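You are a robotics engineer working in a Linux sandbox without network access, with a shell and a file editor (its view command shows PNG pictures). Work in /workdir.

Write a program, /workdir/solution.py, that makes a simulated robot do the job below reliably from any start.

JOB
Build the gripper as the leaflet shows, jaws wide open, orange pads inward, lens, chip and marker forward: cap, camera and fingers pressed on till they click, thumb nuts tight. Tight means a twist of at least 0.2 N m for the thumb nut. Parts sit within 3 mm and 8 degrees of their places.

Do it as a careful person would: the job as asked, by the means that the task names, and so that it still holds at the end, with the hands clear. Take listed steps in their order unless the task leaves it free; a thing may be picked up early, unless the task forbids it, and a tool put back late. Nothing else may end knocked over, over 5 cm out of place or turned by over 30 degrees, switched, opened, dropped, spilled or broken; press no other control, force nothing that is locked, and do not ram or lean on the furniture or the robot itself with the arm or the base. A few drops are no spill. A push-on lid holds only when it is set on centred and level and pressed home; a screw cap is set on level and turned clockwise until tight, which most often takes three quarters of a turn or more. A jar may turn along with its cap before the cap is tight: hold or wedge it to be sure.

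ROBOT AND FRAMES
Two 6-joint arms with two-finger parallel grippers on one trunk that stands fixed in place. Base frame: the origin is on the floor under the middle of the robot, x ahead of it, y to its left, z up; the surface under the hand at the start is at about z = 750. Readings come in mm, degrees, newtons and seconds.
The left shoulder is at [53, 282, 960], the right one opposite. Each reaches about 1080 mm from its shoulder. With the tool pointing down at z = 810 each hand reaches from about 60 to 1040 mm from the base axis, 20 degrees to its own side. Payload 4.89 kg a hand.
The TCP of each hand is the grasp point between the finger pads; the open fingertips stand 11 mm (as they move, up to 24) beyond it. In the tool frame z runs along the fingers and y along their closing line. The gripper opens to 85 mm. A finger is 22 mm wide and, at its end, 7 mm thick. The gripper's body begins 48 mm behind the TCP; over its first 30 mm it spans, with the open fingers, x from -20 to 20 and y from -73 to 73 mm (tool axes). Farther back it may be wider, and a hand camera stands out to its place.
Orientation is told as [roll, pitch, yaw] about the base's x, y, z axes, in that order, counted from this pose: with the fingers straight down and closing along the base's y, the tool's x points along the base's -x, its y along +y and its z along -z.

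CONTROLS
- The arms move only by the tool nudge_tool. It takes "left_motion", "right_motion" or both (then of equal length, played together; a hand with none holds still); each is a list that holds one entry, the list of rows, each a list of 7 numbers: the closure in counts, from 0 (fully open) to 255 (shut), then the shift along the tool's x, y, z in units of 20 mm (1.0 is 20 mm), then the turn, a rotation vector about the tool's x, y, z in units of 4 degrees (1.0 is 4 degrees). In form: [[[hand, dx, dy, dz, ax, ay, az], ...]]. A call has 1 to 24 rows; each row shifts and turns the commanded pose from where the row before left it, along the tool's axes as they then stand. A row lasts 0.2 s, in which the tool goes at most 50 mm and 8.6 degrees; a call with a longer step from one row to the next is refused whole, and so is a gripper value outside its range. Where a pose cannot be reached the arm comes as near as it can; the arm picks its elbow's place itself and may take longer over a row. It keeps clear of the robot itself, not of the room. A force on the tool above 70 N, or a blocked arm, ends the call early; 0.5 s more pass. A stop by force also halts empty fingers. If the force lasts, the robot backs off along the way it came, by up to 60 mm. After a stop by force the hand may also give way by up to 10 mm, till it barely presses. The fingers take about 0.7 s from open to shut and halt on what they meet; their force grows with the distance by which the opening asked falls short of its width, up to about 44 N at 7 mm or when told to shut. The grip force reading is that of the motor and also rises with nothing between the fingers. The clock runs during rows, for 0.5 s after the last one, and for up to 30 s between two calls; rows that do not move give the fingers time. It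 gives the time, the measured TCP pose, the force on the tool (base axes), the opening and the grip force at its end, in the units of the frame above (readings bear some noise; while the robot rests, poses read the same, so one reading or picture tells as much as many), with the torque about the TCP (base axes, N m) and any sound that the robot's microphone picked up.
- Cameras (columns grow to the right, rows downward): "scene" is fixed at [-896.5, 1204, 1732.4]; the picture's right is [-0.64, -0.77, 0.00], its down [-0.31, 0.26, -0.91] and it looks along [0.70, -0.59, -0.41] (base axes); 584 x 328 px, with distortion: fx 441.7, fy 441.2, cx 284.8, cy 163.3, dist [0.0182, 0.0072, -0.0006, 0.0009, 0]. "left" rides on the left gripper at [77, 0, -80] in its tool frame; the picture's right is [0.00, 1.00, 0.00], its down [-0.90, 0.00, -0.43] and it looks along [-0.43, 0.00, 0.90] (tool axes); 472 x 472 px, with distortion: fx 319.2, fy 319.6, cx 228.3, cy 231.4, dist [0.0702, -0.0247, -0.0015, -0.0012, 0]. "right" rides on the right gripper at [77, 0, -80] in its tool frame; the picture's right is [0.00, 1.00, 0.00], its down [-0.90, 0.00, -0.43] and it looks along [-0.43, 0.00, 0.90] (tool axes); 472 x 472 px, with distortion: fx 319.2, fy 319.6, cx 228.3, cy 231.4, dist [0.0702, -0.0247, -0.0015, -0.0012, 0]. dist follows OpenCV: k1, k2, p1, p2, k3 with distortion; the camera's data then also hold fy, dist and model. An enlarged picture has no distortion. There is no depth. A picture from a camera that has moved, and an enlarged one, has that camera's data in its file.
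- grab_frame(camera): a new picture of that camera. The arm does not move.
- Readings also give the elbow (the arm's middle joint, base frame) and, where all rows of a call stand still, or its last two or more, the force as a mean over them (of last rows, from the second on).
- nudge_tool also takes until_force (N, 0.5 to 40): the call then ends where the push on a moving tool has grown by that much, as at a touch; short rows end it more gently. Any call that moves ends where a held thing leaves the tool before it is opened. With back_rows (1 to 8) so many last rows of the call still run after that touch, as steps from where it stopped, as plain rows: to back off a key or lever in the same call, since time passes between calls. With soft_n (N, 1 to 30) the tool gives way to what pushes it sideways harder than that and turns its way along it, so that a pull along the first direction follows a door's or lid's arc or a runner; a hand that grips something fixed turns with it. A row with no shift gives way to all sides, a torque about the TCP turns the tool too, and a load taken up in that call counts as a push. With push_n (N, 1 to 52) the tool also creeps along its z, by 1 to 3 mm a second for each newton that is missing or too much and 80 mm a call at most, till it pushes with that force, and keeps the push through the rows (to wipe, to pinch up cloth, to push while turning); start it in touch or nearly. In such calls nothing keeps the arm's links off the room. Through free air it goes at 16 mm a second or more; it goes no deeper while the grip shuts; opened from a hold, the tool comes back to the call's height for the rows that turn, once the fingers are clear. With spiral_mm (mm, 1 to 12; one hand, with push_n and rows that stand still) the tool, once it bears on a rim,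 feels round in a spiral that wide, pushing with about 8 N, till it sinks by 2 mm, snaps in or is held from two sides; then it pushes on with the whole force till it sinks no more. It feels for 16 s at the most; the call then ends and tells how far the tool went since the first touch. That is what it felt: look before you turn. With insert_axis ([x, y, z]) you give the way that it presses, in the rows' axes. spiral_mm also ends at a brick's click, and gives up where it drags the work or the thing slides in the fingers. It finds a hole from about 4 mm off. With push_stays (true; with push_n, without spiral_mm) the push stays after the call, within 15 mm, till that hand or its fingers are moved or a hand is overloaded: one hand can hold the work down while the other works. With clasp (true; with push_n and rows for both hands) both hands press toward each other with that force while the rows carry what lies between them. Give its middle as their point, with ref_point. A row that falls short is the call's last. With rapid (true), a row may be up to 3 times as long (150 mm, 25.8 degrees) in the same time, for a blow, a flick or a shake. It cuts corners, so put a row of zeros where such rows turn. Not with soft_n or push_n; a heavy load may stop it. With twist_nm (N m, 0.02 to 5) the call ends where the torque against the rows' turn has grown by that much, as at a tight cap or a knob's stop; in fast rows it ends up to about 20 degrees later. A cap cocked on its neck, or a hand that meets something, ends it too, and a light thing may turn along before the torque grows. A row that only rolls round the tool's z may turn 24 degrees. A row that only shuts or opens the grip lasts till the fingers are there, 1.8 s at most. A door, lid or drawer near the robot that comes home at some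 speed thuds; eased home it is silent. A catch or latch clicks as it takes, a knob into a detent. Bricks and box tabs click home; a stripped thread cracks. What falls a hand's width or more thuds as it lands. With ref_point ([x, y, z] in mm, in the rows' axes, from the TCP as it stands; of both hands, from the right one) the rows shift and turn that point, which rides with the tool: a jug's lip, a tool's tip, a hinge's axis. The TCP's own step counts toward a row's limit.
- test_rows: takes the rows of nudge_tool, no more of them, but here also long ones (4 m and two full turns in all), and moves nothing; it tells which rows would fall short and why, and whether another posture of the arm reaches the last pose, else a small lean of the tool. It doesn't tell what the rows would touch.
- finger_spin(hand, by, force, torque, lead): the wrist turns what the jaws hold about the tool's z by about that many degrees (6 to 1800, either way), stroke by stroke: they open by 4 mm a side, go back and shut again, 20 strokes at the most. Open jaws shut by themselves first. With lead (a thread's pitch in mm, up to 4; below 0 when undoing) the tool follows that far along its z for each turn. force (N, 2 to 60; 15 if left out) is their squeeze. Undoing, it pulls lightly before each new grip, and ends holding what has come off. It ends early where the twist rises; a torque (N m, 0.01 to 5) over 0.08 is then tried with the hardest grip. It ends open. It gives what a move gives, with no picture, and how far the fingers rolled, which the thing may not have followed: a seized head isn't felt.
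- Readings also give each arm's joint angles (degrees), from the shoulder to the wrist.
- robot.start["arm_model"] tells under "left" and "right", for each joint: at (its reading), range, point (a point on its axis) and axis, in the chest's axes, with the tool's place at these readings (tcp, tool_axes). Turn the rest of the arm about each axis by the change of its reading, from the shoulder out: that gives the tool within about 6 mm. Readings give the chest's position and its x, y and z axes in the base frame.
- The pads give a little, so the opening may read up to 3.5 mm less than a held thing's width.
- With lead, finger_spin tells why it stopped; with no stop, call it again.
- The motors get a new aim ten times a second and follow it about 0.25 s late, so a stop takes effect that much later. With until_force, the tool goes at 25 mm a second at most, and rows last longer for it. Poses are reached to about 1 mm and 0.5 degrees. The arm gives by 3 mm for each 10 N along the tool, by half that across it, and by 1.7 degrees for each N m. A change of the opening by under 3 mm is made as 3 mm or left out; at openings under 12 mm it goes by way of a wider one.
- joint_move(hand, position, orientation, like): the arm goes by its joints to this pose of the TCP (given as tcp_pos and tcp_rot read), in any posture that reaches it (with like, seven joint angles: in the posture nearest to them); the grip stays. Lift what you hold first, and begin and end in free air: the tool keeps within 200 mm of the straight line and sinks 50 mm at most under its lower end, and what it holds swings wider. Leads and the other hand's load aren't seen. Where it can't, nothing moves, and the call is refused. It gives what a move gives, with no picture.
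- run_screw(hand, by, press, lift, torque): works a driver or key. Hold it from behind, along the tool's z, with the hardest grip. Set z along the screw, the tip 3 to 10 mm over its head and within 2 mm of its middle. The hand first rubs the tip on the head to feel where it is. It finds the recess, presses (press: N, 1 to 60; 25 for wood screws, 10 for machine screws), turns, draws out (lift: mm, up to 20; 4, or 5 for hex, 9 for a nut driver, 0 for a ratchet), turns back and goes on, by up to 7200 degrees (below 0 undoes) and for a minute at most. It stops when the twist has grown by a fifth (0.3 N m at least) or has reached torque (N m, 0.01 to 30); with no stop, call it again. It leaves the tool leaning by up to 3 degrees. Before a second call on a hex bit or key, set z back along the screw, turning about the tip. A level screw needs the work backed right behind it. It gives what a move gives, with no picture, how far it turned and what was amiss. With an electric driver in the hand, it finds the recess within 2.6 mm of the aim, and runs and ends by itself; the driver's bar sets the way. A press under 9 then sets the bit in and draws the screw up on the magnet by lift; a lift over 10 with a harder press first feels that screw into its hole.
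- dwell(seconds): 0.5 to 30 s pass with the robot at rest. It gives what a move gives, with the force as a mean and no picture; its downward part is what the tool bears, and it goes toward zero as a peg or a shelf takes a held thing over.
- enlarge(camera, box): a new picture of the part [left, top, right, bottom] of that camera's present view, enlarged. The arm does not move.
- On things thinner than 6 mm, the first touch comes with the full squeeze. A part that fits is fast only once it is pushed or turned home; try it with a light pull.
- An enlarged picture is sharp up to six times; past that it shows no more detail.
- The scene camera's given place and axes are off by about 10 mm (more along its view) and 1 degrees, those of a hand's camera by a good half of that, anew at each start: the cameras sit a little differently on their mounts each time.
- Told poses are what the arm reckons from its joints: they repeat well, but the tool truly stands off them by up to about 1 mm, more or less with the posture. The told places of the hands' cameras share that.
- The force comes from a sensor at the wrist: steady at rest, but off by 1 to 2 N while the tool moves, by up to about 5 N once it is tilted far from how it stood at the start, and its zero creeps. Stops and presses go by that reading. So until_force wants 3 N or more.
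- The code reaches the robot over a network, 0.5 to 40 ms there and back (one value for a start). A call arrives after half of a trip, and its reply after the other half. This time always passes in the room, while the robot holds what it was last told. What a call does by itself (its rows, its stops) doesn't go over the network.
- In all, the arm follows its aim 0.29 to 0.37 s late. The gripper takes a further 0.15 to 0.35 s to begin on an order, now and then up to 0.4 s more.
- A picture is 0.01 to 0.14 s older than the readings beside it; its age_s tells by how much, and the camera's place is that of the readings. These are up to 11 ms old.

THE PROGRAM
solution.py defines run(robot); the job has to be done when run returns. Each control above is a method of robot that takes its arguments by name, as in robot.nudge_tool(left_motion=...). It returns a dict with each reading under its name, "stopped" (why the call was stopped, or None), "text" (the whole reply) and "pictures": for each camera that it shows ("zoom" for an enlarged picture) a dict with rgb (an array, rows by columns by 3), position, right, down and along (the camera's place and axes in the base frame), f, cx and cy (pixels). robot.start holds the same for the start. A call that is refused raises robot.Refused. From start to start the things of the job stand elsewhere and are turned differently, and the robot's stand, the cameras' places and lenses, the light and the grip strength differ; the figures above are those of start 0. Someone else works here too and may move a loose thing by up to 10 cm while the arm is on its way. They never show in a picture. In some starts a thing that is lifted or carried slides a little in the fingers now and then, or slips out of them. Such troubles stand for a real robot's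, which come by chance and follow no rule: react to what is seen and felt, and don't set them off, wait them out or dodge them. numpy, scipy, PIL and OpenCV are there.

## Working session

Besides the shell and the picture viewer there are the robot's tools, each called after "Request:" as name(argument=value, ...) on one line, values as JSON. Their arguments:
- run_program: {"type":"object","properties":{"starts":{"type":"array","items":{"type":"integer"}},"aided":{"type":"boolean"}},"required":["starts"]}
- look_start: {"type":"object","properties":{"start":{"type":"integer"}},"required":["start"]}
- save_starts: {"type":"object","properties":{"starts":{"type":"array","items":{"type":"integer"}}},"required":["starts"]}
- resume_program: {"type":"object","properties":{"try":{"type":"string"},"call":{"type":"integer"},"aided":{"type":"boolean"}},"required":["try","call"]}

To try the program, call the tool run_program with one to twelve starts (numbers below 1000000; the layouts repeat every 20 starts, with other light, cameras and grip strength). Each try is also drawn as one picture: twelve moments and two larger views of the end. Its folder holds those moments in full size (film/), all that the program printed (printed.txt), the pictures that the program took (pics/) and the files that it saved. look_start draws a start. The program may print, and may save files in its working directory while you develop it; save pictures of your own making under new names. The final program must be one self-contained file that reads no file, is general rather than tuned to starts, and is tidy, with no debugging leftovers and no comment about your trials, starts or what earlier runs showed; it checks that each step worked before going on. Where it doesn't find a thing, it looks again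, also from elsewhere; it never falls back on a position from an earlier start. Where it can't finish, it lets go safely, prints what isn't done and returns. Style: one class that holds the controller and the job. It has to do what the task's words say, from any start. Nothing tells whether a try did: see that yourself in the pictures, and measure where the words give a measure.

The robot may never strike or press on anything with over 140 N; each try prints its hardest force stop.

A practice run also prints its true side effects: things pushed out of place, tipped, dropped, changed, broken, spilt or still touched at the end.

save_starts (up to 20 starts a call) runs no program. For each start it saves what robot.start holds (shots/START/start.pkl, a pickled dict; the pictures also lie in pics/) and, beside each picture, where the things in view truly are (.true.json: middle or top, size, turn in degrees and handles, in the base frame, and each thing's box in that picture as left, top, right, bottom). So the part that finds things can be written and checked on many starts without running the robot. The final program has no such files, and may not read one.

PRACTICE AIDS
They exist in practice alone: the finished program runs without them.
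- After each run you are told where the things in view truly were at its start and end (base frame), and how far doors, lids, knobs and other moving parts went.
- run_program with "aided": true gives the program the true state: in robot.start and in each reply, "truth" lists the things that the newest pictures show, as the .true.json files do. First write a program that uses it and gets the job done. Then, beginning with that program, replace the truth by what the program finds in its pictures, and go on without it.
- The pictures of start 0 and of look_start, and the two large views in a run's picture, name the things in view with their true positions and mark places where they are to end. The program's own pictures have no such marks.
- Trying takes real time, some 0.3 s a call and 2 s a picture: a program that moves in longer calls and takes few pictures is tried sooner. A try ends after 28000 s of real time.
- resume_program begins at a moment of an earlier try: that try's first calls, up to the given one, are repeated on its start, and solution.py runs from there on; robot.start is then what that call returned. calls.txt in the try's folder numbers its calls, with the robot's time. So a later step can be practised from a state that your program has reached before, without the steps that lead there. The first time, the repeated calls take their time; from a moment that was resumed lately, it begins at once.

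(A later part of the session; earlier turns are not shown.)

```bash
cd /workdir && cat src/d_robot.py; cat src/b_parts.py
```

```text
# ------------------------------------------------------------------ the robot

HANDS = 'left', 'right'
DOWN = np.diag([-1.0, 1.0, -1.0])


def fingertips(width):
    """How far the fingertips stand beyond the TCP at an opening."""
    return np.sqrt(57.5 ** 2 - (width / 2 - 5.7) ** 2) - 33


def upright(position, yaw):
    """A tool pose with the fingers straight down; at yaw 0 the camera is on the robot's side."""
    return pose(position) @ turned('z', yaw) @ pose(turn=DOWN)


def tilt_of(tool):
    return angle(tool[:3, 2], -UP)


def drawn_back(tool, distance):
    return tool @ pose(-distance * UP)


def jaws(tool, width):
    """The robot's two fingers, as things."""
    return [Record(form=jaw_shape(), place=tool @ half @ pose((0, width / 2, fingertips(width)))) for half in HALVES]


@lru_cache(None)
def hand_points(width):
    """Points over the hand at an opening, in the tool frame, and the room that each should be left."""
    jaw, palm = jaw_shape(), palm_shape()
    skin = np.vstack([jaw.edges.point[::2], jaw.faces.point[::2]])
    skin = skin[(skin[:, 2] > -15) | (np.arange(len(skin)) % 4 == 0)]
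    points = np.vstack([apply(finger.place, np.vstack([skin, jaw.corners])) for finger in jaws(np.eye(4), width)]
                       + [palm.edges.point[::2], palm.faces.point[::2]])
    return points, np.clip(-0.06 * points[:, 2], 0, 15)


def clearance(points, margins, things):
    """The least room between points and things. The table and the mats may come 2 mm nearer."""
    margins = np.broadcast_to(margins, len(points))
    least = (points[:, 2] - margins).min() - TABLE + 2
    for thing in things:
        offsets = points - middle_of(thing)
        near = np.einsum('ij,ij->i', offsets, offsets) < (thing.form.radius + 25) ** 2
        if near.any():
            room = distance(thing.form, apply(inverse(thing.place), points[near])) - margins[near]
            least = min(least, room.min() + 2 * (thing.name == 'mat'))
    return least


def room_for(tool, width, things):
    points, margins = hand_points(round(width))
    return clearance(apply(tool, points), margins, things)


@lru_cache(None)
def grasps(name):
    """Ways to hold a kind of part, the best first, each with the tool's pose in the part's frame.

    A nut is always held in the middle of the pads, so that it turns true with the tool.
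    """
    out, asides = [], (0,) if name == 'nut' else (0, 3, -3)
    for rank, (point, line, width) in enumerate(HOLDS[name]):
        pointing = np.cross(line, (0, 1, 0)) if line[2] else -UP
        frame = pose(point, np.c_[np.cross(line, pointing), line, pointing])
        for lean, depth, aside, half in product(np.arange(-180, 180, 7.5), (8, 6, 4, 2, 0), asides, HALVES):
            tool = frame @ turned('y', lean) @ half @ pose((aside, 0, depth - fingertips(width)))
            out.append(Record(tool=tool, width=width, cost=0.5 * rank + 0.04 * (8 - depth) ** 2 + 0.2 * abs(aside) + (depth == 0)))
    return sorted(out, key=lambda grasp: grasp.cost)


def fits_hand(name, grasp):
    """Whether nothing of a part but the faces that are gripped is in the hand's way."""
    return distance(kind(name).form, apply(grasp.tool, hand_points(np.ceil(grasp.width) + 2)[0])).min() > 0.6


class Assembler:
    def __init__(self, robot):
        self.robot, self.reply = robot, robot.start
        self.troubles = RuntimeError, ValueError, cv2.error, robot.Refused
        self.arms = {hand: self.arm_from(robot.start, hand) for hand in HANDS}
        self.fixtures, self.loose, self.built, self.done = [], [], {}, set()
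        self.leads, self.strays, self.refuted, self.shunned = [], [], [], []
        self.scans, self.calibrated, self.oriented, self.clicked = 0, False, False, False

    # -------------------------------------------------------------- moving

    @staticmethod
    def arm_from(start, hand):
        """An arm's measures, and what is known of its camera and of the pose that it has been told to hold."""
        model, lens = start['arm_model'][hand], start['pictures'][hand]
        points = np.array(model['point']) @ np.array(start['chest axes']) + start['chest position']
        across = np.array(model['axis'][1])
        flat = points - np.outer(points @ across, across)
        aim = picture(lens).tool
        return Record(base=np.r_[points[0, :2], points[1, 2]], offset=(points[6] - points[0]) @ across,
                      span=np.linalg.norm(flat[3] - flat[1]) + np.linalg.norm(flat[4] - flat[3]),
                      aim=aim, bias=start[hand + '_tcp_pos'] - aim[:3, 3], doubt=np.diag([0.3] * 3 + [0.003] * 3) ** 2,
                      lens=lens, mount=MOUNT, shift=np.zeros(3), white=None, grip=0, load=None)

    def wrist(self, hand, position, pointing):
        """The way that the tool's x has in the middle of the last joint's range, and the reach to spare, far or near."""
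        arm = self.arms[hand]
        centre = position - 242 * pointing - arm.base
        bearing = np.arctan2(centre[1], centre[0]) - np.arcsin(np.clip(arm.offset / np.hypot(*centre[:2]), -1, 1))
        across = np.array([-np.sin(bearing), np.cos(bearing), 0])
        axis = unit(np.cross(pointing, across))
        stretch = np.linalg.norm(centre - arm.offset * across - 100 * axis)
        return -axis, min(arm.span - stretch, stretch - 165)

    def posture(self, hand, tool):
        """The last joint's angle at a tool pose, and the reach to spare."""
        middle, spare = self.wrist(hand, tool[:3, 3], tool[:3, 2])
        return np.degrees(np.arctan2(-middle @ tool[:3, 1], middle @ tool[:3, 0])), spare

    def reaches(self, hand, tool):
        roll, spare = self.posture(hand, tool)
        return abs(roll) < 168 and spare > 12

    def between(self, hand, start, end, share):
        """A pose on the straight way between two, with the last joint kept within its range."""
        position = start[:3, 3] + share * (end[:3, 3] - start[:3, 3])
        pointing = unit(start[:3, 2] + share * (end[:3, 2] - start[:3, 2]))
        if gap(start, end)[1] < 8:
            return nudged(start, share * change(start, end))
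        roll = (1 - share) * self.posture(hand, start)[0] + share * self.posture(hand, end)[0]
        middle = self.wrist(hand, position, pointing)[0]
        return pose(position, np.c_[middle, np.cross(pointing, middle), pointing]) @ turned('z', roll)

    def way(self, hand, goals, pace):
        """The poses, row by row, that lead through the goals at a pace in mm a row."""
        poses = [self.arms[hand].aim]
        for goal in goals:
            start = poses[-1]
            probes = [self.between(hand, start, goal, share) for share in np.linspace(0, 1, 9)]
            length, turn = 8 * np.max([gap(a, b) for a, b in zip(probes, probes[1:])], axis=0)
            count = int(np.ceil(max(length / pace, turn / 8, 1e-3)))
            poses += [self.between(hand, start, goal, k / count) for k in range(1, count + 1)]
        return poses[1:]

    def move(self, hand, *goals, pace=45, rest=1, **options):
        """Goes through the goals in straight lines; False if the move was stopped."""
        poses = self.way(hand, goals, pace)
        poses += poses[-1:] * rest
        return all(self.play(hand, poses[k:k + 24], **options) for k in range(0, len(poses), 24))

    def play(self, hand, poses, **options):
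        """One call of rows. Rows move the commanded pose, so that pose is tracked from them and the readings."""
        arm = self.arms[hand]
        steps = [inverse(a) @ b for a, b in zip([arm.aim] + poses, poses)]
        rows = [[arm.grip, *(step[:3, 3] / 20).tolist(), *(np.degrees(rotvec(step)) / 4).tolist()] for step in steps]
        self.reply = self.robot.nudge_tool(**{hand + '_motion': [rows]}, **options)
        self.clicked |= 'snap' in str(self.reply.get('heard'))
        carry = np.eye(6)
        carry[:3, 3:] = np.cross(np.eye(3), poses[-1][:3, 3] - arm.aim[:3, 3]).T
        arm.aim, arm.doubt = poses[-1], carry @ arm.doubt @ carry.T + np.diag([0.03] * 3 + [1e-4] * 3) ** 2
        off, turn = gap(arm.aim, self.tool(hand))
        arrived = not self.reply['stopped'] and off < 4 and turn < 2
        self.track(hand, anew=not arrived or 'push_n' in options)
        return arrived

    def tool(self, hand):
        turn = Rotation.from_euler('xyz', self.reply[hand + '_tcp_rot'], degrees=True).as_matrix()
        return pose(self.reply[hand + '_tcp_pos'] - self.arms[hand].bias, turn @ DOWN)

    def track(self, hand, anew):
        arm, noise = self.arms[hand], np.diag([0.45] * 3 + [0.003] * 3) ** 2
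        if anew:
            arm.aim, arm.doubt = self.tool(hand), 4 * noise
        else:
            gain = arm.doubt @ np.linalg.inv(arm.doubt + noise)
            arm.aim, arm.doubt = nudged(arm.aim, gain @ change(arm.aim, self.tool(hand))), arm.doubt - gain @ arm.doubt

    def width(self, hand):
        return self.reply[hand + '_gripper_width']

    def roll(self, hand, degrees, pace=23.9, **options):
        """Turns the tool about its own z, at a pace in degrees a row; False if it was stopped."""
        count = int(np.ceil(abs(degrees) / pace))
        start = self.arms[hand].aim
        self.play(hand, [start @ turned('z', degrees * (k + 1) / count) for k in range(count)], **options)
        return not self.reply['stopped']

    def wait(self, hand, rows=3, **options):
        """Rows that stand still."""
        self.play(hand, [self.arms[hand].aim] * rows, **options)

    def set_jaws(self, hand, width):
        grip = int(np.clip(round(3 * (85.1 - width)), 0, 255))
        if grip != self.arms[hand].grip:
            self.arms[hand].grip = grip
            self.wait(hand, 1)

    def things(self, but=None):
        """All that stands in the room, but one thing."""
        return [thing for thing in self.fixtures + self.loose + list(self.built.values()) if thing is not but]

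    def hiders(self, but=None):
        """All that may hide a thing from a camera."""
        return [thing for thing in self.things(but) if thing.name != 'mat']

    def named(self, name):
        return [thing for thing in self.fixtures + self.loose if thing.name == name]

    def free(self, hand, tool, room):
        """Whether the hand, with what it holds, can be at a pose with so much room around it."""
        things, load = self.things(), self.arms[hand].load
        if not self.reaches(hand, tool) or room_for(tool, self.width(hand), things) < room:
            return False
        return not load or clearance(apply(tool @ load.place, load.form.edges.point[::2]), 0, things) > room

    def travel(self, hand, goal):
        """Takes the hand to a pose in free air, over and round what is in the way."""
        start = self.arms[hand].aim
        detours = sorted(product((0, 25, 60, 110, 180, 260), (0, 70, 150, -70)), key=lambda detour: np.abs(detour).sum())
        for room, (rise, back) in product((10, 2), detours):
            top = max(start[2, 3], goal[2, 3]) + rise
            over = [pose((-back, 0, top - end[2, 3])) @ end for end in (start, goal)]
            goals = [end for end, was in zip(over, (start, goal)) if gap(end, was)[0] > 1] + [goal]
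            way = [tool for tool in self.way(hand, goals, 20) if min(gap(tool, start)[0], gap(tool, goal)[0]) > 15]
            if all(self.free(hand, tool, room) for tool in way):
                if not self.move(hand, *goals):
                    raise RuntimeError('the %s hand was stopped on its way: %s' % (hand, self.reply['stopped']))
                return
        raise RuntimeError('there is no free way for the %s hand' % hand)

    def park(self, hand):
        side = 1 if hand == 'left' else -1
        goal = upright((500, 520 * side, 1130), 90 * side)
        if gap(self.arms[hand].aim, goal)[0] > 5:
            self.travel(hand, goal)
        self.set_jaws(hand, 85)

    def hand_for(self, thing):
        """The hand on a thing's side of the body, with the other one moved out of its way."""
        hand = 'left' if middle_of(thing)[1] > self.built['body'].place[1, 3] / 2 else 'right'
        self.take_turn(hand)
        return hand

    def take_turn(self, hand):
        """Makes room for one hand."""
        self.park(HANDS[1 - HANDS.index(hand)])

    # -------------------------------------------------------------- looking

    def look(self, hand, point=None, radius=None):
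        """A picture from where the hand is: all of it, or enlarged round a point."""
        arm = self.arms[hand]
        if point is None:
            data = self.robot.grab_frame(camera=hand)['pictures'][hand]
        else:
            whole = arm.lens
            local = apply(inverse(self.tool(hand) @ arm.mount), point)
            size = whole['rgb'].shape[0]
            half = np.clip(whole['f'] * radius * np.linalg.norm(local) / local[2] ** 2, size / 12, size / 2)
            middle = np.clip([whole['cx'], whole['cy']] + whole['f'] * local[:2] / local[2], half, size - half)
            data = self.robot.enlarge(camera=hand, box=np.r_[middle - half, middle + half].tolist())['pictures']['zoom']
        view = picture(data, arm.mount, arm.shift, arm.white)
        view.hand, view.hiders = hand, jaws(view.tool, self.width(hand))
        arm.bias += 0.2 * (self.tool(hand)[:3, 3] - view.tool[:3, 3])
        return view

# ------------------------------------------------------------------ the parts
# Each stands on its own origin with z up, as it does in the finished gripper.
# The body's x runs along the racks and its front, with the card holders, faces -y.

HALVES = np.eye(4), turned('z', 180)


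def body_shape():
    solids = [rod(68, 0, 14, 'steel'), box(-85, 85, -52, 52, 14, 22, 'grey', 0.4),
              box(-10.6, 10.6, 52, 73.6, 24, 46, 'black', 0.4)]
    for half, side in product(HALVES, (1, -1)):
        solids += [box(21.7, 45, 13.2 * side, 21.7 * side, 22, 46, 'grey', 0.4, half),
                   box(26.3, 85, 29.4 * side, 52 * side, 46, 59, 'grey', 0.4, half),
                   peg(2.5, 59, 66, 'steel', half @ pose((45, 37 * side, 0)))]
    for half in HALVES:
        solids += [box(-85, 85, 21.7, 52, 22, 46, 'grey', 0.4, half), box(45, 85, -21.7, 21.7, 22, 46, 'grey', 0.4, half),
                   box(76, 85, -29.4, 29.4, 46, 59, 'grey', 0.4, half), box(50, 76, -12.4, -9.7, 46, 50, 'grey', 0.4, half),
                   peg(3, 46, 78, 'steel', half @ pose((0, 37, 0)))]
    for holder in pose((-45, 0, 0)), pose((45, 0, 0)):
        solids.append(box(-24.8, 24.8, -60.9, -52, 14, 20, 'black', 0.4, holder))
        for side in 1, -1:
            solids += [box(20.75 * side, 24.8 * side, -60.9, -52, 20, 46, 'black', 0.4, holder),
                       box(16.8 * side, 20.75 * side, -60.9, -57.8, 20, 46, 'black', 0.4, holder)]
    return shape(solids, [box(-6.45, 6.45, 56.55, 69.45, 30, 46)], 1.5)


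def motor_shape():
    outline = [(i * a, j * b) for i, j in product((1, -1), repeat=2) for a, b in ((21, 17.6), (17.6, 21))]
    return shape([prism(outline, 0, 5, 'steel', 0.3), prism(outline, 5, 19, 'black'), prism(outline, 19, 24, 'steel', 0.3),
                  box(-4, 4, -4, 4, 24, 36.5, 'steel', 0.3), peg(3, 36.5, 45, 'steel')])


def roller_shape():
    return shape([rod(7.9, 0, 12.4, 'steel', 0.3)], [rod(3.3, 0, 12.4)], 0.7)


def pinion_shape():
    tooth = [(10, -1.57), (14.6, -1.57), (17.3, -0.5), (17.3, 0.5), (14.6, 1.57), (10, 1.57)]
    teeth = [prism(tooth, 0, 12, 'gold', 0, turned('z', 30 * k)) for k in range(12)]
    return shape([rod(11.6, 0, 12, 'gold')] + teeth, [box(-4.6, 4.6, -4.6, 4.6, 0, 12)])


def rack_shape():
    tooth = [(-2.7, 18.4), (2.7, 18.4), (0.67, 12.8), (-0.67, 12.8)]
    teeth = [prism(tooth, 0, 12, 'beige', 0, pose((7.854 * k - 74.77, 0, 0))) for k in range(8)]
    return shape([box(-77, 12, 18.4, 28.3, 0, 12, 'beige', 0.4), box(-12, 12, -9, 18.4, 0, 12, 'beige', 0.4),
                  box(-6, 6, -6, 6, 12, 32, 'beige', 1.0)] + teeth)


def cover_shape():
    holes = [rod(radius, 0, 9.8, at=pose((x, 0, 0))) for radius, x in ((3.3, -45), (3.9, 0), (3.3, 45))]
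    return shape([box(-60, 60, -14, 14, 0, 9.8, 'black', 0.3)], holes)


def cap_shape():
    return shape([rod(10.5, 0, 7, 'red', 0.3), rod(10.5, 7, 14, 'red', 1.5)], [rod(3.25, 0, 8)], 0.7)


def nut_shape():
    return shape([rod(13.3, 5, 15, 'gold'), rod(8, 0, 5, 'gold')], [rod(3.2, 0, 15)], 0.7)


def camera_shape():
    lens = rod(8, 10, 16, 'black', 0.3, pose((0, 0, 75), turned('x', 90)[:3, :3]))
    return shape([box(-6, 6, -6, 6, 0, 62, 'black', 0.4), box(-17, 17, -10, 10, 62, 88, 'white', 2.5), lens])


def plate(colour):
    outline = [(-17.5, 0), (17.5, 0), (20, 2.5), (20, 54), (-20, 54), (-20, 2.5)]
    return prism(outline, -2, 2, colour, 0.3, turned('x', 90))


def tile_shape():
    return shape([plate('yellow'), box(-16, 16, -2.1, -2, 19, 51, 'white'), box(-12.5, 12.5, -2.2, -2.1, 22.5, 47.5, 'print')])


def card_shape():
    return shape([plate('green'), box(-8, 8, -4.5, -2, 25, 41, 'black'), box(-12, 2, -5, -2, 13, 19, 'steel')])


def finger_shape():
    outline = [(-11, 21.4), (11, 21.4), (11, 26.8), (1, 52), (-17, 52), (-17, 44)]
    return shape([box(-11, 11, -11, 11, 0, 21.4, 'blue', 0.8), prism(outline, -11, 11, 'blue', 0.8, turned('x', 90)),
                  box(-12, -4, -7, 7, 52, 72, 'blue', 1.0)], [box(-6.5, 6.5, -6.5, 6.5, 0, 21)])


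def tip_shape():
    return shape([box(-8.4, 8.4, -11.4, 11.4, 0, 21, 'black', 0.6), box(-8.4, 8.4, -11.3, 11.3, 21, 31.8, 'black', 2),
                  box(-11.7, -8.4, -10.5, 10.5, 1, 32, 'orange', 0.3), box(-8.4, -4, -10.5, 10.5, 31.8, 32, 'orange')],
                 [box(-4.5, 4.5, -7.5, 7.5, 0, 20)], 0.7)


def stand_shape():
    return shape([box(-10.6, 10.6, -10.6, 10.6, 0, 14, 'black', 0.4)], [box(-6.6, 6.6, -6.6, 6.6, 0, 14)])


@lru_cache(None)
def rails_shape():
    """The rails on the mat between which a card stands."""
    return shape([box(-15, 15, 2.6 * side, 7.5 * side, 0, 11, 'black') for side in (1, -1)], spacing=2)


def mat_shape():
    return shape([box(-120, 120, -120, 120, 0, 8, 'mat')], spacing=4)


@lru_cache(None)
def jaw_shape():
    """One finger of the robot, from the middle of its pad's end; the pad faces -y."""
    knuckle = [(0, -37.5), (14, -36), (31, -45), (31, -64), (0, -64)]
    return shape([box(-11, 11, 0, 7, -37.5, 0, 'pad', 0.5), box(-7.5, 7.5, 7, 13.5, -37.5, -5, 'black'),
                  solid([(x, y, z) for x in (-15, 15) for y, z in knuckle], 'black')])


@lru_cache(None)
def palm_shape():
    """The rest of the hand, with its camera and the wrist, in the tool frame."""
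    links = [solid(apply(half, [(x, y, z) for x in (-15, 15) for y, z in ((28, -22), (28, -48), (66, -48))])) for half in HALVES]
    return shape(links + [box(-20, 20, -73, 73, -90, -48), box(-64, 0, -22, 22, -130, -76), rod(42, -330, -78),
                          box(0, 100, -22, 22, -125, -66)], spacing=6)


def turns(count, flips=False):
    """The poses that leave a part looking the same: turns about z, and maybe the same upside down."""
    return [turned('z', 360 * k / count) @ turned('x', flip) for k in range(count) for flip in ((0, 180) if flips else (0,))]


def leaning(*angles):
    return [(np.sin(a), 0, np.cos(a)) for a in np.radians(angles)]


SIDES = [(1, 0, 0), (-1, 0, 0), (0, 1, 0), (0, -1, 0)]


def across(*bearings):
    return [(np.cos(a), np.sin(a), 0) for a in np.radians(bearings)]


@lru_cache(None)
def kind(name):
    """A kind of thing: its shape, its symmetries, and which of its ways may point up when it lies about."""
    build, symmetries, rests = {
        'body': (body_shape, turns(1), leaning(0)),
        'mat': (mat_shape, turns(4), leaning(0)),
        'stand': (stand_shape, turns(4), leaning(0)),
        'motor': (motor_shape, turns(4), leaning(0, 90, 145)),
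        'roller': (roller_shape, turns(24, True), leaning(0, 40, 90)),
        'pinion': (pinion_shape, turns(4, True), leaning(0, 30)),
        'rack': (rack_shape, turns(1), leaning(0) + [(0, -1, 0), (0.3, 0.3, -1), (0, 1, 0)]),
        'cover': (cover_shape, turns(2, True), leaning(0) + [(0, 1, 0)]),
        'cap': (cap_shape, turns(24), leaning(0, 25, 45, 90, 140, 180)),
        'nut': (nut_shape, turns(24), leaning(0, 25, 45, 90, 140, 180)),
        'camera': (camera_shape, turns(1), SIDES[:2] + [(0, 1, 0.15), (0, -1, 0.06)] + leaning(0)),
        'tile': (tile_shape, turns(1), leaning(0) + SIDES[2:]),
        'card': (card_shape, turns(1), leaning(0) + SIDES[2:]),
        'finger': (finger_shape, turns(1), SIDES[2:] + [(1, 0, 0.2), (-1, 0, 0.3)] + leaning(0)),
        'tip': (tip_shape, turns(1), leaning(0, 180, 45, -45) + SIDES + [(0, 1, 1), (0, -1, 1)]),
    }[name]
    form = build()
    centre = pose(UP * form.middle[2])
    return Record(form=form, symmetries=[centre @ turn @ inverse(centre) for turn in symmetries], rests=unit(rests),
                  usual=4 if name in ('camera', 'finger') else 1, round=len(symmetries) >= 24, fixed=name in ('body', 'mat'))


def flipped(axis, degrees, height):
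    return pose(UP * height) @ turned(axis, degrees) @ pose(-UP * height)


# Other poses of a part that a picture may be taken for.
LOOK_ALIKES = {
    'rack': [pose((7.854, 0, 0)), pose((-7.854, 0, 0))], 'cap': [flipped('x', 180, 7)], 'nut': [flipped('x', 180, 7.5), flipped('x', 180, 10)],
    'tile': [turned('z', 180)], 'card': [turned('z', 180)], 'camera': [turned('z', 90 * k) for k in (1, 2, 3)], 'tip': [flipped('x', 180, 16)]}

# Where a part can be held, the best way first: the point between the pads, their closing line and the width.
HOLDS = {
    'motor': [((0, 0, 16), (0, 1, 0), 42)],
    'roller': [((0, 0, 6.2), (0, 1, 0), 15.8), ((0, 0, 6.2), UP, 12.4)],
    'pinion': [((0, 0, 6), line, 33.7) for line in across(15, 45, 75)],
    'rack': [((0, 0, 22), (0, 1, 0), 12), ((0, 0, 22), (1, 0, 0), 12), ((0, 4, 6), (1, 0, 0), 24), ((0, 9.65, 6), (0, 1, 0), 37.3)],
    'cover': [((x, 0, 4.9), (0, 1, 0), 28) for x in (0, 20)] + [((20, 0, 4.9), UP, 9.8)],
    'cap': [((0, 0, 7), (0, 1, 0), 21), ((0, 0, 7), UP, 14)],
    'nut': [((0, 0, 10), (0, 1, 0), 26.6), ((0, 0, 7.5), UP, 15)],
    'camera': [((0, 0, 76), (1, 0, 0), 34), ((0, -3, 76), (0, 1, 0), 26), ((0, 0, 45), (1, 0, 0), 12), ((0, 0, 45), (0, 1, 0), 12)],
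    'tile': [((0, 0, 50), (0, 1, 0), 4), ((0, 0, 44), (1, 0, 0), 40)],
    'card': [((0, 0, 50), (0, 1, 0), 4), ((0, 0, 44), (1, 0, 0), 40)],
    'finger': [((-5, 0, 42), (0, 1, 0), 22), ((-8, 0, 63), (1, 0, 0), 8), ((0, 0, 12), (1, 0, 0), 22),
               ((-3.7, 0, 36), unit((3, 0, 1)), 22.3)],
    'tip': [((0, 0, 18), (0, 1, 0), 22.8), ((-1.65, 0, 18), (1, 0, 0), 20.1)]}


def step(label, name, carrier, position, entry, yaw=0, click=False, early=0, short=0):
    """A part's seat on what carries it.

    entry is how deep it goes in, early how far above the seat it is let go,
    and short how far above the seat a light push may leave it.
    """
    return Record(label=label, name=name, carrier=carrier, seat=pose(position) @ turned('z', yaw),
                  entry=entry, click=click, early=early, short=max(short, early, 2 * click))


STEPS = [
    step('motor', 'motor', 'body', (0, 0, 22), 24),
    step('front roller', 'roller', 'body', (0, -37, 46), 32),
    step('rear roller', 'roller', 'body', (0, 37, 46), 32),
    step('pinion', 'pinion', 'motor', (0, 0, 24), 21),
    step('front rack', 'rack', 'body', (-62.83, 0, 46), 13, yaw=180),
    step('rear rack', 'rack', 'body', (62.83, 0, 46), 13),
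    step('front cover', 'cover', 'body', (0, -37, 59), 19),
    step('rear cover', 'cover', 'body', (0, 37, 59), 19),
    step('cap', 'cap', 'motor', (0, 0, 36.5), 8.5, click=True),
    step('front nut', 'nut', 'body', (0, -37, 68.8), 9.2, short=5.5),
    step('rear nut', 'nut', 'body', (0, 37, 68.8), 9.2, short=5.5),
    step('camera', 'camera', 'body', (0, 63, 30), 16, click=True),
    step('driver card', 'card', 'body', (45, -54.9, 20), 26, early=5),
    step('marker tile', 'tile', 'body', (-45, -54.9, 20), 26, early=5),
    step('left finger', 'finger', 'front rack', (0, 0, 12), 20, click=True),
    step('right finger', 'finger', 'rear rack', (0, 0, 12), 20, click=True),
    step('left fingertip', 'tip', 'left finger', (-8, 0, 52), 20),
    step('right fingertip', 'tip', 'right finger', (-8, 0, 52), 20)]

# The parts that stay in sight on the finished gripper.
EXPOSED = 'cap', 'nut', 'camera', 'card', 'tile', 'finger', 'tip'
```

```bash
cd /workdir && cat src/c_vision.py src/c_vision2.py
```

```text
# ------------------------------------------------------------------ pictures

MOUNT = pose((77, 0, -80), np.array([[0, 1, 0], [-0.9026, 0, -0.4305], [-0.4305, 0, 0.9026]]).T)


def picture(data, mount=MOUNT, shift=(0, 0, 0), white=None):
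    """A hand camera's picture without distortion.

    mount is the camera's true pose on the hand, shift the error of the arm's told place
    and white the table's colour in this camera.
    """
    rgb, f, centre = data['rgb'], data['f'], np.array([data['cx'], data['cy']])
    if 'dist' in data:
        lens, ideal = (np.array([[f, 0, centre[0]], [0, fy, centre[1]], [0, 0, 1]]) for fy in (data['fy'], f))
        maps = cv2.initUndistortRectifyMap(lens, np.array(data['dist']), None, ideal, rgb.shape[1::-1], cv2.CV_32F)
        rgb = cv2.remap(rgb, *maps, cv2.INTER_CUBIC, borderMode=cv2.BORDER_REPLICATE)
    u, _, vt = np.linalg.svd(np.array([data['right'], data['down'], data['along']]).T)
    tool = pose(np.add(data['position'], shift), u @ vt) @ inverse(MOUNT)
    return Record(rgb=rgb, f=f, centre=centre, size=np.array(rgb.shape[1::-1]), tool=tool, pose=tool @ mount, hiders=[],
                  white=white, soft=cv2.GaussianBlur(rgb, (0, 0), 1.0),
                  tone=cv2.GaussianBlur(np.log(rgb.astype(np.float32) + 30), (0, 0), 0.8))


def project(view, points):
    local = (points - view.pose[:3, 3]) @ view.pose[:3, :3]
    return view.centre + view.f * local[..., :2] / np.maximum(local[..., 2:], 1)


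def on_level(view, pixels, z):
    """The points at a height that lie behind the pixels."""
    flat = (np.asarray(pixels, float) - view.centre) / view.f
    rays = np.concatenate([flat, np.ones_like(flat[..., :1])], axis=-1) @ view.pose[:3, :3].T
    return view.pose[:3, 3] + rays * (z - view.pose[2, 3]) / rays[..., 2:]


def shows(view, pixels, margin=3):
    return np.all((pixels >= margin) & (pixels <= view.size - 1 - margin), axis=-1)


def sample(image, pixels):
    pixels = pixels.astype(np.float32)
    return cv2.remap(image, pixels[..., 0], pixels[..., 1], cv2.INTER_LINEAR, borderMode=cv2.BORDER_REPLICATE)


def in_sight(view, points, hiders):
    """Which points are in the picture and behind none of the hiders."""
    eye, keep = view.pose[:3, 3], shows(view, project(view, points))
    ray = unit(eye - points)
    for other in list(hiders) + view.hiders:
        towards = middle_of(other) - points
        near = keep & (np.linalg.norm(towards - ray * dot(towards, ray).clip(0)[:, None], axis=1) < other.form.radius)
        if near.any():
            back = inverse(other.place)
            keep[near] = ~hides(other.form, apply(back, points[near] + 0.5 * ray[near]), apply(back, eye))
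    return keep


def edge_steps(view, form, place, reach, hiders, limit):
    """A shape's edges in a picture, each with the steps in tone within reach (mm) of it."""
    points, across, blur = edges_from(form, apply(inverse(place), view.pose[:3, 3]), limit)
    keep = in_sight(view, apply(place, points), hiders)
    if keep.sum() < 8:
        return None
    points, world = points[keep], apply(place, points[keep])
    pixels = project(view, world)
    normals = unit(project(view, world + 0.1 * across[keep] @ place[:3, :3].T) - pixels)
    scale = view.f / apply(inverse(view.pose), world)[:, 2]
    half = int(np.ceil(max(reach * np.median(scale), 2))) + 2
    along = np.arange(-half, half + 1)
    line = pixels[:, None] + along[None, :, None] * normals[:, None]
    profile = sum(sample(view.tone, line + k * normals[:, None, ::-1] * [1, -1]) for k in (-1.3, 0, 1.3)) / 3
    slope = np.linalg.norm(profile[:, 2:] - profile[:, :-2], axis=2) / 2
    before, here, after = slope[:, :-2], slope[:, 1:-1], slope[:, 2:]
    peaks = np.where((here > before) & (here >= after) & shows(view, line[:, 2:-2], 1), here, 0)
    best = np.argsort(-peaks, axis=1)[:, :4]
    fraction = 0.5 * (before - after) / np.minimum(before - 2 * here + after, -1e-9)
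    strength = np.take_along_axis(peaks, best, 1)
    return Record(view=view, points=points, pixels=pixels, normals=normals, scale=scale, strength=strength,
                  steps=along[2:-2][best] + np.take_along_axis(fraction, best, 1).clip(-0.5, 0.5),
                  clear=strength ** 2 / (strength ** 2 + 0.025 ** 2), blur=np.hypot(0.5 / scale, blur[keep]),
                  ways=np.c_[normals, -dot(normals, pixels - view.centre) / view.f] @ view.pose[:3, :3].T)


def matches(edges, world, width):
    """Misfits (mm) of the edge points, moved to world, to their likeliest steps, and how good these are."""
    moved = dot(project(edges.view, world) - edges.pixels, edges.normals)
    misfit = (edges.steps - moved[:, None]) / edges.scale[:, None]
    fitness = edges.clear * np.exp(-0.5 * misfit ** 2 / (width ** 2 + edges.blur[:, None] ** 2))
    best = np.arange(len(misfit)), (fitness * edges.strength ** 0.3).argmax(1)
    return misfit[best], fitness[best]


def slid(view, form, place, reach):
    """The place, shifted by up to reach (mm), where a shape's edges lie best on those of a picture."""
    edges = edge_steps(view, form, place, 0, (), 600)
    if edges is None:
        return place
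    across, along = np.linspace(-reach, reach, 31), np.linspace(-reach, reach, 9)
    shifts = np.array(list(product(across, across, along))) @ view.pose[:3, :3].T
    tone = cv2.GaussianBlur(view.tone.mean(2), (0, 0), 1.0)
    slopes, scores = np.dstack([cv2.Sobel(tone, cv2.CV_32F, 1 - k, k) / 8 for k in (0, 1)]), []
    for some in np.array_split(shifts, 31):
        pixels = project(view, apply(place, edges.points) + some[:, None])
        power = dot(sample(slopes, pixels), edges.normals) ** 2
        scores.extend(np.sum(shows(view, pixels) * power / (power + 0.015 ** 2), axis=1))
    return pose(shifts[np.argmax(scores)]) @ place


def refine(views, form, place, widths, hiders=(), trust=(30, 30), play=0.2, limit=400, frame=np.eye(4)):
    """Fits a shape's edges to pictures, in rounds that allow the given misfits (mm).

    trust is how far the first place may be off (mm and degrees, or six such along the
    axes of frame), play how far each camera's place may be. The score runs from 0 to 1.
    """
    spread = np.repeat(trust, 6 // len(trust)) * np.repeat([1, np.pi / 180], 3)
    axes = np.kron(np.eye(2), frame[:3, :3])
    prior = np.diag(np.full(6 + 3 * len(views), play ** -2.0))
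    prior[:6, :6] = axes @ np.diag(spread ** -2.0) @ axes.T
    first, shifts, found = place, np.zeros((len(views), 3)), []
    for width in widths:
        found = [(i, edge_steps(view, form, place, 2 * width + 0.7, hiders, limit)) for i, view in enumerate(views)]
        found = [(i, edges) for i, edges in found if edges]
        for _ in range(3):
            middle = apply(place, form.middle)
            normal, pull = prior.copy(), -prior @ np.r_[change(first, place, form.middle), shifts.ravel()]
            for i, edges in found:
                world = apply(place, edges.points)
                misfit, fitness = matches(edges, world + shifts[i], width)
                weight = 25 / len(world) * fitness / (width ** 2 + edges.blur ** 2)
                slopes = np.c_[edges.ways, np.cross(world - middle, edges.ways), edges.ways]
                index = np.r_[0:6, 6 + 3 * i:9 + 3 * i]
                normal[np.ix_(index, index)] += slopes.T @ (slopes * weight[:, None])
                pull[index] += slopes.T @ (weight * misfit)
            step = np.linalg.solve(normal, pull)
            place, shifts = nudged(place, step[:6], middle), shifts + step[6:].reshape(-1, 3)
    fitness = [matches(edges, apply(place, edges.points) + shifts[i], 0.25)[1] for i, edges in found]
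    return Record(place=place, score=np.concatenate(fitness).mean() if fitness else 0.0)


def hand_eye(views, fits, place):
    """The camera's pose on the hand, and the pose of a thing that it was fitted to from several sides."""
    seen = [inverse(view.pose) @ fit.place for view, fit in zip(views, fits)]
    weights = np.repeat([1 / 0.4, 1 / np.radians(0.08)], 3)

    def misfits(x):
        mount, thing = nudged(MOUNT, x[:6]), nudged(place, x[6:])
        return np.concatenate([weights * change(thing, view.tool @ mount @ one, 50 * UP) for view, one in zip(views, seen)])

    best = least_squares(misfits, np.zeros(12), x_scale=np.tile(1 / weights, 2), loss='soft_l1').x
    return nudged(MOUNT, best[:6]), nudged(place, best[6:])


def calibration(views, form, rough):
    """Calibrates a camera on pictures of the body, whose front and back the rough place may confuse."""
    turned_fits = [[refine([view], form, slid(view, form, rough @ half, 30), (3, 2, 1, 0.5, 0.3), play=0.001, limit=800)
                    for view in views] for half in HALVES]
    fits = max(turned_fits, key=lambda fits: sum(fit.score for fit in fits))
    good = sorted(range(len(views)), key=lambda k: -fits[k].score)[:max(3, sum(fit.score > 0.5 for fit in fits))]
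    mount, place = hand_eye([views[k] for k in good], [fits[k] for k in good], fits[good[0]].place)
    for widths in (3, 1.5, 0.8, 0.4), (0.8, 0.4, 0.2, 0.15):
        for view in views:
            view.pose = view.tool @ mount
        fits = [refine([view], form, place, widths, play=0.001, limit=1500) for view in views]
        mount, place = hand_eye(views, fits, place)
    return Record(mount=mount, place=place, score=min(refine([view], form, place, (0.2,), trust=(0.3, 0.1)).score for view in views))


# ------------------------------------------------------------------ finding things

TABLE = 750.0
CELL = 0.75

# A colour: log(R / G) and log(B / G) against the table, how far these vary, and the range of log brightness.
PALETTE = {
    'red': (0.79, -0.02, 0.22, 0.15, -2.0, -0.1), 'orange': (0.58, -0.68, 0.18, 0.2, -2.0, -0.1),
    'gold': (0.1, -0.58, 0.12, 0.2, -1.8, 0.6), 'yellow': (0.14, -0.82, 0.1, 0.3, -2.1, 0.4),
    'green': (-0.48, -0.22, 0.25, 0.13, -2.5, 0.1), 'blue': (-0.4, 0.53, 0.16, 0.15, -2.0, 0.0),
    'black': (-0.06, 0.07, 0.1, 0.1, -4.0, -1.05), 'grey': (-0.07, 0.09, 0.045, 0.045, -1.8, -0.2),
    'steel': (-0.06, 0.055, 0.06, 0.05, -1.2, 0.6), 'beige': (-0.01, -0.07, 0.045, 0.04, -1.3, 0.3),
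    'white': (-0.02, 0.0, 0.06, 0.06, -1.1, 0.4), 'mat': (-0.13, 0.1, 0.04, 0.05, -1.05, -0.4),
    'print': (-0.01, 0.0, 0.06, 0.06, -3.0, 0.2)}


def table_colour(views):
    """The log colour of the table, which makes up most of what is bright in the pictures."""
    logs = np.log(np.vstack([cv2.blur(view.rgb, (5, 5))[::6, ::6].reshape(-1, 3) for view in views]) + 8.0)
    return np.median(logs[logs.mean(1) > np.percentile(logs.mean(1), 85) - 0.15], axis=0)


def likeness(rgb, white, colour):
    """How well pixels agree with a colour of the palette, from 0 to 1. A burnt-out channel may be brighter than it reads."""
    red, blue, red_spread, blue_spread, darkest, lightest = PALETTE[colour]
    levels = np.log(rgb + np.float32(8)) - np.float32(white + (red, 0, blue))
    burnt = (np.minimum(rgb, rgb[..., 1:2]) > 236) & (rgb[..., 2:] < 236)
    r, g, b = np.moveaxis(np.where(burnt, levels.max(-1, keepdims=True), levels), -1, 0)
    light = (np.log(rgb + np.float32(8)) - np.float32(white)).mean(-1)
    return np.exp(-0.5 * (((r - g) / red_spread) ** 2 + ((b - g) / blue_spread) ** 2
                          + ((light - light.clip(darkest, lightest)) / 0.12) ** 2))


def face_score(views, form, place, hiders=()):
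    """How well the pictures show a shape's faces at a place: in their colours and free of other edges."""
    alike, plain = [np.zeros(1)], [np.ones(3)]
    for view in views:
        eye = apply(inverse(place), view.pose[:3, 3])
        points, colours = faces_from(form, eye, 300)
        keep = in_sight(view, apply(place, points), hiders)
        if keep.any():
            pixels, colours = project(view, apply(place, points[keep])), colours[keep]
            rgb = sample(view.soft, pixels[None])[0]
            alike += [likeness(rgb[colours == colour], view.white, colour) for colour in set(colours)]
            scale = view.f / np.linalg.norm(eye - form.middle)
            apart = cKDTree(project(view, apply(place, edges_from(form, eye, 1500)[0]))).query(pixels)[0]
            around = sample(view.tone, pixels[:, None] + ring(1.0, 4))[(apart > 1.8 + 0.9 * scale) & (colours != 'print')]
            plain.append(1 / (1 + (np.linalg.norm(around[:, :2] - around[:, 2:], axis=(1, 2)) / 0.14) ** 4))
    return np.sqrt(np.concatenate(alike).mean() * max(0.2, np.concatenate(plain).mean()))


def ground_plan(view, middle, half, floor=TABLE + 4):
    """A picture laid out on a level square, as maps of its edges, by direction, and of its colours.

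    floor is the height at which the parts are taken to lie.
    """
    axis = np.arange(-half, half, CELL)
    x, y = np.meshgrid(middle[0] + axis, middle[1] + axis)
    pixels = project(view, np.stack([x, y, np.full_like(x, middle[2])], axis=-1))
    shown = shows(view, pixels)
    tone = cv2.GaussianBlur(sample(view.tone, pixels), (0, 0), 0.7)
    along_x, along_y = (cv2.Sobel(tone, cv2.CV_32F, *order) / 8 for order in ((1, 0), (0, 1)))
    cosine, sine = dot(along_x, along_x) - dot(along_y, along_y), 2 * dot(along_x, along_y)
    power = np.hypot(cosine, sine)
    maps = {k: shown * (cosine * np.cos(k * np.pi / 4) + sine * np.sin(k * np.pi / 4)).clip(0) ** 2 / (power ** 2 + 0.04 ** 4)
            for k in range(8)}
    rgb = sample(view.soft, pixels)
    maps.update({colour: shown * likeness(rgb, view.white, colour) for colour in PALETTE})
    return Record(view=view, corner=np.array([x[0, 0], y[0, 0], middle[2]]), floor=floor, stacks={},
                  maps={key: np.uint8(255 * layer) for key, layer in maps.items()})


@lru_cache(None)
def templates(name):
    """For each way of lying: the part's edges and colours as seen from above, in all turns."""
    part, out = kind(name), []
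    form = part.form
    stride = int(np.clip(round(form.radius / 10), 2, 6))
    for up in part.rests:
        lying = aligning(up, UP)
        eye = form.middle + 300 * up
        (edge, across, _), (face, colours) = edges_from(form, eye, 4000), faces_from(form, eye, 1000)
        centre = np.r_[apply(lying, face).mean(0)[:2], apply(lying, form.corners)[:, 2].min()]
        lying = pose(-centre) @ lying
        key = 'orange' if 'orange' in colours else colours[np.linalg.norm(apply(lying, face)[:, :2], axis=1).argmin()]
        some_edges, some_faces = thinned(np.arange(len(edge)), 64), thinned(np.arange(len(face)), 32)
        period = 360 / sum(angle(same[:3, :3] @ up, up) < 1 for same in part.symmetries)
        count = int(np.ceil(np.radians(period) * form.radius / (1.2 * stride * CELL)))
        poses = [turned('z', period * k / count) @ lying for k in range(count)]
        points = np.array([apply(turn, np.vstack([edge[some_edges], face[some_faces]])) for turn in poses])
        ways = np.array([across[some_edges] @ turn[:3, :3].T for turn in poses])
        layers = np.c_[np.round(np.arctan2(ways[..., 1], ways[..., 0]) * 8 / np.pi).astype(int) % 8,
                       np.tile([8 + list(PALETTE).index(colour) for colour in colours[some_faces]], (count, 1))]
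        out.append(Record(poses=poses, points=points, layers=layers, edges=len(some_edges), key=key, stride=stride))
    return out


def guesses(plan, name, within=np.inf, count=5):
    """Likely places of a kind of part in a ground plan, no farther than so much from its middle, with scores."""
    out, margin = [], 40
    for template in templates(name):
        stride, step = template.stride, template.stride * CELL
        if stride not in plan.stacks:
            spread = np.ones((stride + 1 | 1,) * 2, np.uint8)
            layers = [layer if key in PALETTE else cv2.dilate(layer, spread) for key, layer in plan.maps.items()]
            plan.stacks[stride] = np.pad(np.array(layers)[:, ::stride, ::stride], [(0, 0)] + [(margin, margin)] * 2)
        stack = plan.stacks[stride]
        size = stack.shape[1]
        near = np.ones((int(14 / step) | 1,) * 2, np.uint8)
        cells = np.argwhere(cv2.dilate(stack[list(plan.maps).index(template.key)], near) > 130)[:, ::-1]
        cells = cells[np.linalg.norm(cells - size / 2, axis=1) * step < within]
        if not len(cells):
            continue
        eye, heights = plan.view.pose[:3, 3], template.points[0, :, 2] + plan.floor
        spots = plan.corner[:2] + (cells - margin) * step
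        growth = (eye[2] - plan.corner[2]) / (eye[2] - heights)
        parallax = np.round((spots - eye[:2])[:, None] * (growth[:, None] - 1) / step).astype(np.int32)
        starts = ((cells[:, None] + parallax) @ [1, size]).astype(np.int32)
        offsets = np.round(template.points[..., :2] * growth[:, None] / step).astype(int) @ [1, size] + template.layers * size ** 2
        scores = np.zeros((len(offsets), len(cells)))
        for k, offset in enumerate(offsets.astype(np.int32)):
            n = template.edges
            colour = stack.take(starts[:, n:] + offset[n:], mode='clip').mean(1) / 255
            fair = np.flatnonzero(colour > 0.3)
            scores[k, fair] = np.sqrt(colour[fair]) * stack.take(starts[fair, :n] + offset[:n], mode='clip').mean(1) / 255
        for _ in range(count):
            k, best = np.unravel_index(scores.argmax(), scores.shape)
            if scores[k, best] > 0.2:
                out.append((scores[k, best], pose((*spots[best], plan.floor)) @ template.poses[k]))
            alike = np.linalg.norm(template.points[..., :2] - template.points[k, :, :2], axis=2).mean(1) < 0.25 * kind(name).form.radius
            scores[np.ix_(alike, np.linalg.norm(spots - spots[best], axis=1) < 6)] = 0
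    return sorted(out, key=lambda guess: -guess[0])


def appraised(views, name, place, widths, hiders=(), mats=None, **options):
    """A part fitted to pictures, with a merit that counts its edges and faces and, given the mats, how it rests."""
    part = kind(name)
    fit = refine(views, part.form, place, widths, hiders, **options)
    merit = fit.score * face_score(views, part.form, fit.place, hiders)
    if mats is not None:
        merit *= 1 if len(views) > 1 or part.fixed else 0.5
        least, most = (height_over_floor(apply(fit.place, part.form.edges.point), mats, grown) for grown in (3, -3))
        merit /= 1 + (np.clip(0, least, most) / 8) ** 2
        ups = np.array([fit.place[2, :3] @ same[:3, :3] for same in part.symmetries])
        merit *= 1 - 0.1 * (angle(part.rests[:part.usual, None], ups).min() > 20)
    return Record(name=name, form=part.form, place=fit.place, merit=merit)


def best_of(fits):
    return max(fits, key=lambda fit: fit.merit)


def overlap(a, b):
    """The share of the smaller thing that lies on the other, seen from above."""
    if np.linalg.norm((middle_of(a) - middle_of(b))[:2]) > a.form.radius + b.form.radius:
        return 0.0
    hulls = [cv2.convexHull(np.float32(apply(thing.place, thing.form.corners)[:, :2])) for thing in (a, b)]
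    return cv2.intersectConvexConvex(*hulls)[0] / min(map(cv2.contourArea, hulls))


def nearest(name, place, wanted):
    """Of the poses in which a part looks the same, the one that is nearest to a wanted one."""
    best = max((place @ same for same in kind(name).symmetries), key=lambda other: np.sum(other[:3, :3] * wanted[:3, :3]))
    if kind(name).round:
        best[:3, :3] = aligning(wanted[:3, 2], best[:3, 2])[:3, :3] @ wanted[:3, :3]
    return best


def mismatch(name, place, wanted):
    return gap(nearest(name, place, wanted), wanted, kind(name).form.middle)


def height_over_floor(points, mats, grown=0):
    """How far the lowest of the points lies above the table or the mat under it."""
    floor = np.full(len(points), TABLE)
    for mat in mats:
        floor[np.abs(apply(inverse(mat.place), points)[:, :2]).max(1) < 120 + grown] += 8
    return (points[:, 2] - floor).min()


def rested(form, place, mats):
    return lifted(place, -height_over_floor(apply(place, form.edges.point), mats))


def sharpest(views, point):
    """The three views, each from another place, that show a point best."""
    best = []
    for view in sorted(views, key=lambda view: np.linalg.norm(view.pose[:3, 3] - point) / view.f):
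        if shows(view, project(view, point), 12) and all(gap(view.pose, other.pose)[0] > 10 for other in best):
            best.append(view)
    return best[:3]


def find(name, plans, views, mats=(), within=np.inf, tries=6, hiders=(), taken=(), wanted=0):
    """The best fits of a kind of part to the views, from guesses in the ground plans that lie on nothing taken.

    The search goes on beyond so many tries while fewer good fits than wanted have turned up.
    With mats None, the part need not rest on the table or a mat.
    """
    form, fits, good, tried = kind(name).form, [], [], []
    trust = (10, 10, 0.5, 0.1, 0.1, 10) if kind(name).fixed else (6, 15)
    for _, place in sorted((guess for plan in plans for guess in guesses(plan, name, within)), key=lambda guess: -guess[0]):
        if len(tried) >= (tries if len(good) >= wanted else 70):
            break
        guess = Record(form=form, place=place if mats is None else rested(form, place, mats))
        if (any(overlap(guess, other) > 0.6 for other in list(taken) + good * (len(tried) >= tries))
                or any(np.all(np.less(mismatch(name, guess.place, other), (5, 20))) for other in tried)):
            continue
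        tried.append(guess.place)
        fit = appraised(sharpest(views, middle_of(guess)), name, guess.place, (2.5, 1.5, 1, 0.6, 0.4), hiders, mats,
                        trust=trust, play=0.4, limit=250)
        fits.append(fit)
        if fit.merit > 0.4 and all(overlap(fit, other) < 0.4 for other in good):
            good.append(fit)
    return sorted(fits, key=lambda fit: -fit.merit)


def body_among(squares):
    """The body, roughly, from the wide pictures of the middle of the table."""
    fits = [fit for square in squares if abs(square.place[1]) < 300
            for fit in find('body', [ground_plan(square.wide, (*square.place, TABLE + 50), 250)], [square.wide], tries=4)]
    if not fits:
        raise RuntimeError('the body is not in sight')
    return best_of(fits)


def tried_out(name, views, point, mats, hiders):
    """The best fit of a kind of part at a point, begun from every way that it may lie there."""
    form = kind(name).form
    lyings = np.vstack([thinned(np.array(template.poses), 12) for template in templates(name)])
    return best_of(appraised(views, name, rested(form, pose(point) @ lying, mats), (3, 2, 1.2, 0.7, 0.4), hiders, mats,
                             trust=(6, 15), limit=150) for lying in lyings)


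def shared_points(a, b):
    """The points above the table that two pictures share, from their features."""
    finder = cv2.SIFT_create()
    (keys_a, looks_a), (keys_b, looks_b) = (finder.detectAndCompute(view.rgb, None) for view in (a, b))
    if min(len(keys_a), len(keys_b)) < 2:
        return np.zeros((0, 3))
    pairs = [best for best, second in cv2.BFMatcher().knnMatch(looks_a, looks_b, k=2) if best.distance < 0.8 * second.distance]
    eye_a, eye_b = a.pose[:3, 3], b.pose[:3, 3]
    ray_a = unit(on_level(a, np.reshape([keys_a[pair.queryIdx].pt for pair in pairs], (-1, 2)), TABLE) - eye_a)
    ray_b = unit(on_level(b, np.reshape([keys_b[pair.trainIdx].pt for pair in pairs], (-1, 2)), TABLE) - eye_b)
    normal = np.cross(ray_a, ray_b)
    met = eye_a + ray_a * (dot(np.cross(eye_b - eye_a, ray_b), normal) / (dot(normal, normal) + 1e-9))[:, None]
    return met[(np.abs(unit(normal) @ (eye_b - eye_a)) < 3) & (np.abs(met[:, 2] - TABLE - 200) < 180)]


def leaflet_board(views):
    """The leaning board with the leaflet, as a list of obstacles."""
    points = np.vstack([shared_points(a, b) for a, b in zip(views, views[1:])])
    if len(points) < 30:
        return []
    a, b, c = points[np.random.default_rng(0).integers(len(points), size=(3, 500))]
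    normals = unit(np.cross(b - a, c - a))
    on_plane = (np.abs(points @ normals.T - dot(normals, a)) < 4) & (np.abs(normals[:, 0]) > 0.5)
    points = points[on_plane[:, on_plane.sum(0).argmax()]]
    if len(points) < 30:
        return []
    middle = points.mean(0)
    back = np.linalg.svd(points - middle)[2][2]
    back *= np.sign(back[0])
    side = unit(np.cross(UP, back))
    place = pose(middle, np.c_[back, side, np.cross(back, side)])
    local = np.sort(apply(inverse(place), points), axis=0)
    form = shape([box(0, 120, local[1, 1] - 40, local[-2, 1] + 40, (TABLE - 5 - middle[2]) / place[2, 2], local[-2, 2] + 40)], spacing=40)
    return [Record(name='leaflet', form=form, place=place)]


def outlines(view, things, mats, margin):
    """A mask over the things in a picture and along the rims of the mats, wider than these by a margin in pixels."""
    mask = np.zeros(view.tone.shape[:2], np.uint8)
    for thing in things + view.hiders:
        cv2.fillConvexPoly(mask, cv2.convexHull(np.int32(project(view, apply(thing.place, thing.form.corners)))), 1)
    for mat, z in product(mats, (0, 4, 8)):
        rim = np.c_[ring(120 * 2 ** 0.5, 8)[1::2], np.full(4, z)]
        cv2.polylines(mask, [np.int32(project(view, apply(mat.place, rim)))], True, 1)
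    return cv2.dilate(mask, np.ones((int(2 * margin) | 1,) * 2, np.uint8))


def strays(views, things, mats, middle, half):
    """The spots in a rectangle where the pictures show something small that is none of the things."""
    axes = [np.arange(-reach, reach) + centre for centre, reach in zip(middle, half)]
    floor = np.stack(np.meshgrid(*axes, TABLE + 8), axis=-1)[:, :, 0]
    edges, seen = np.zeros((2, *floor.shape[:2]), np.float32)
    for view in views:
        scale, pixels = view.f / (view.pose[2, 3] - TABLE), project(view, floor)
        tone = cv2.GaussianBlur(sample(view.tone, pixels), (0, 0), np.sqrt(max(0.1, 2.5 - 0.8 / scale ** 2)))
        power = sum(dot(slope, slope) for slope in (cv2.Sobel(tone, cv2.CV_32F, k, 1 - k) / 8 for k in (0, 1)))
        unknown = shows(view, pixels) & (sample(outlines(view, things, mats, 2.5 * scale), pixels) == 0)
        edges += unknown * power / (power + 0.04 ** 2)
        seen += unknown
    busy = cv2.GaussianBlur(edges / np.maximum(seen, 2), (0, 0), 5)
    beside = [np.roll(busy, way, (0, 1)) + np.roll(busy, -way, (0, 1)) for way in ring(25, 24)[:12].astype(int)]
    lone = busy - np.max(beside, axis=0) / 2
    peaks = (lone == cv2.dilate(lone, np.ones((31, 31), np.uint8))) & (lone > 0.1)
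    return [Record(point=point, merit=merit) for point, merit in zip(floor[peaks], lone[peaks])]
```

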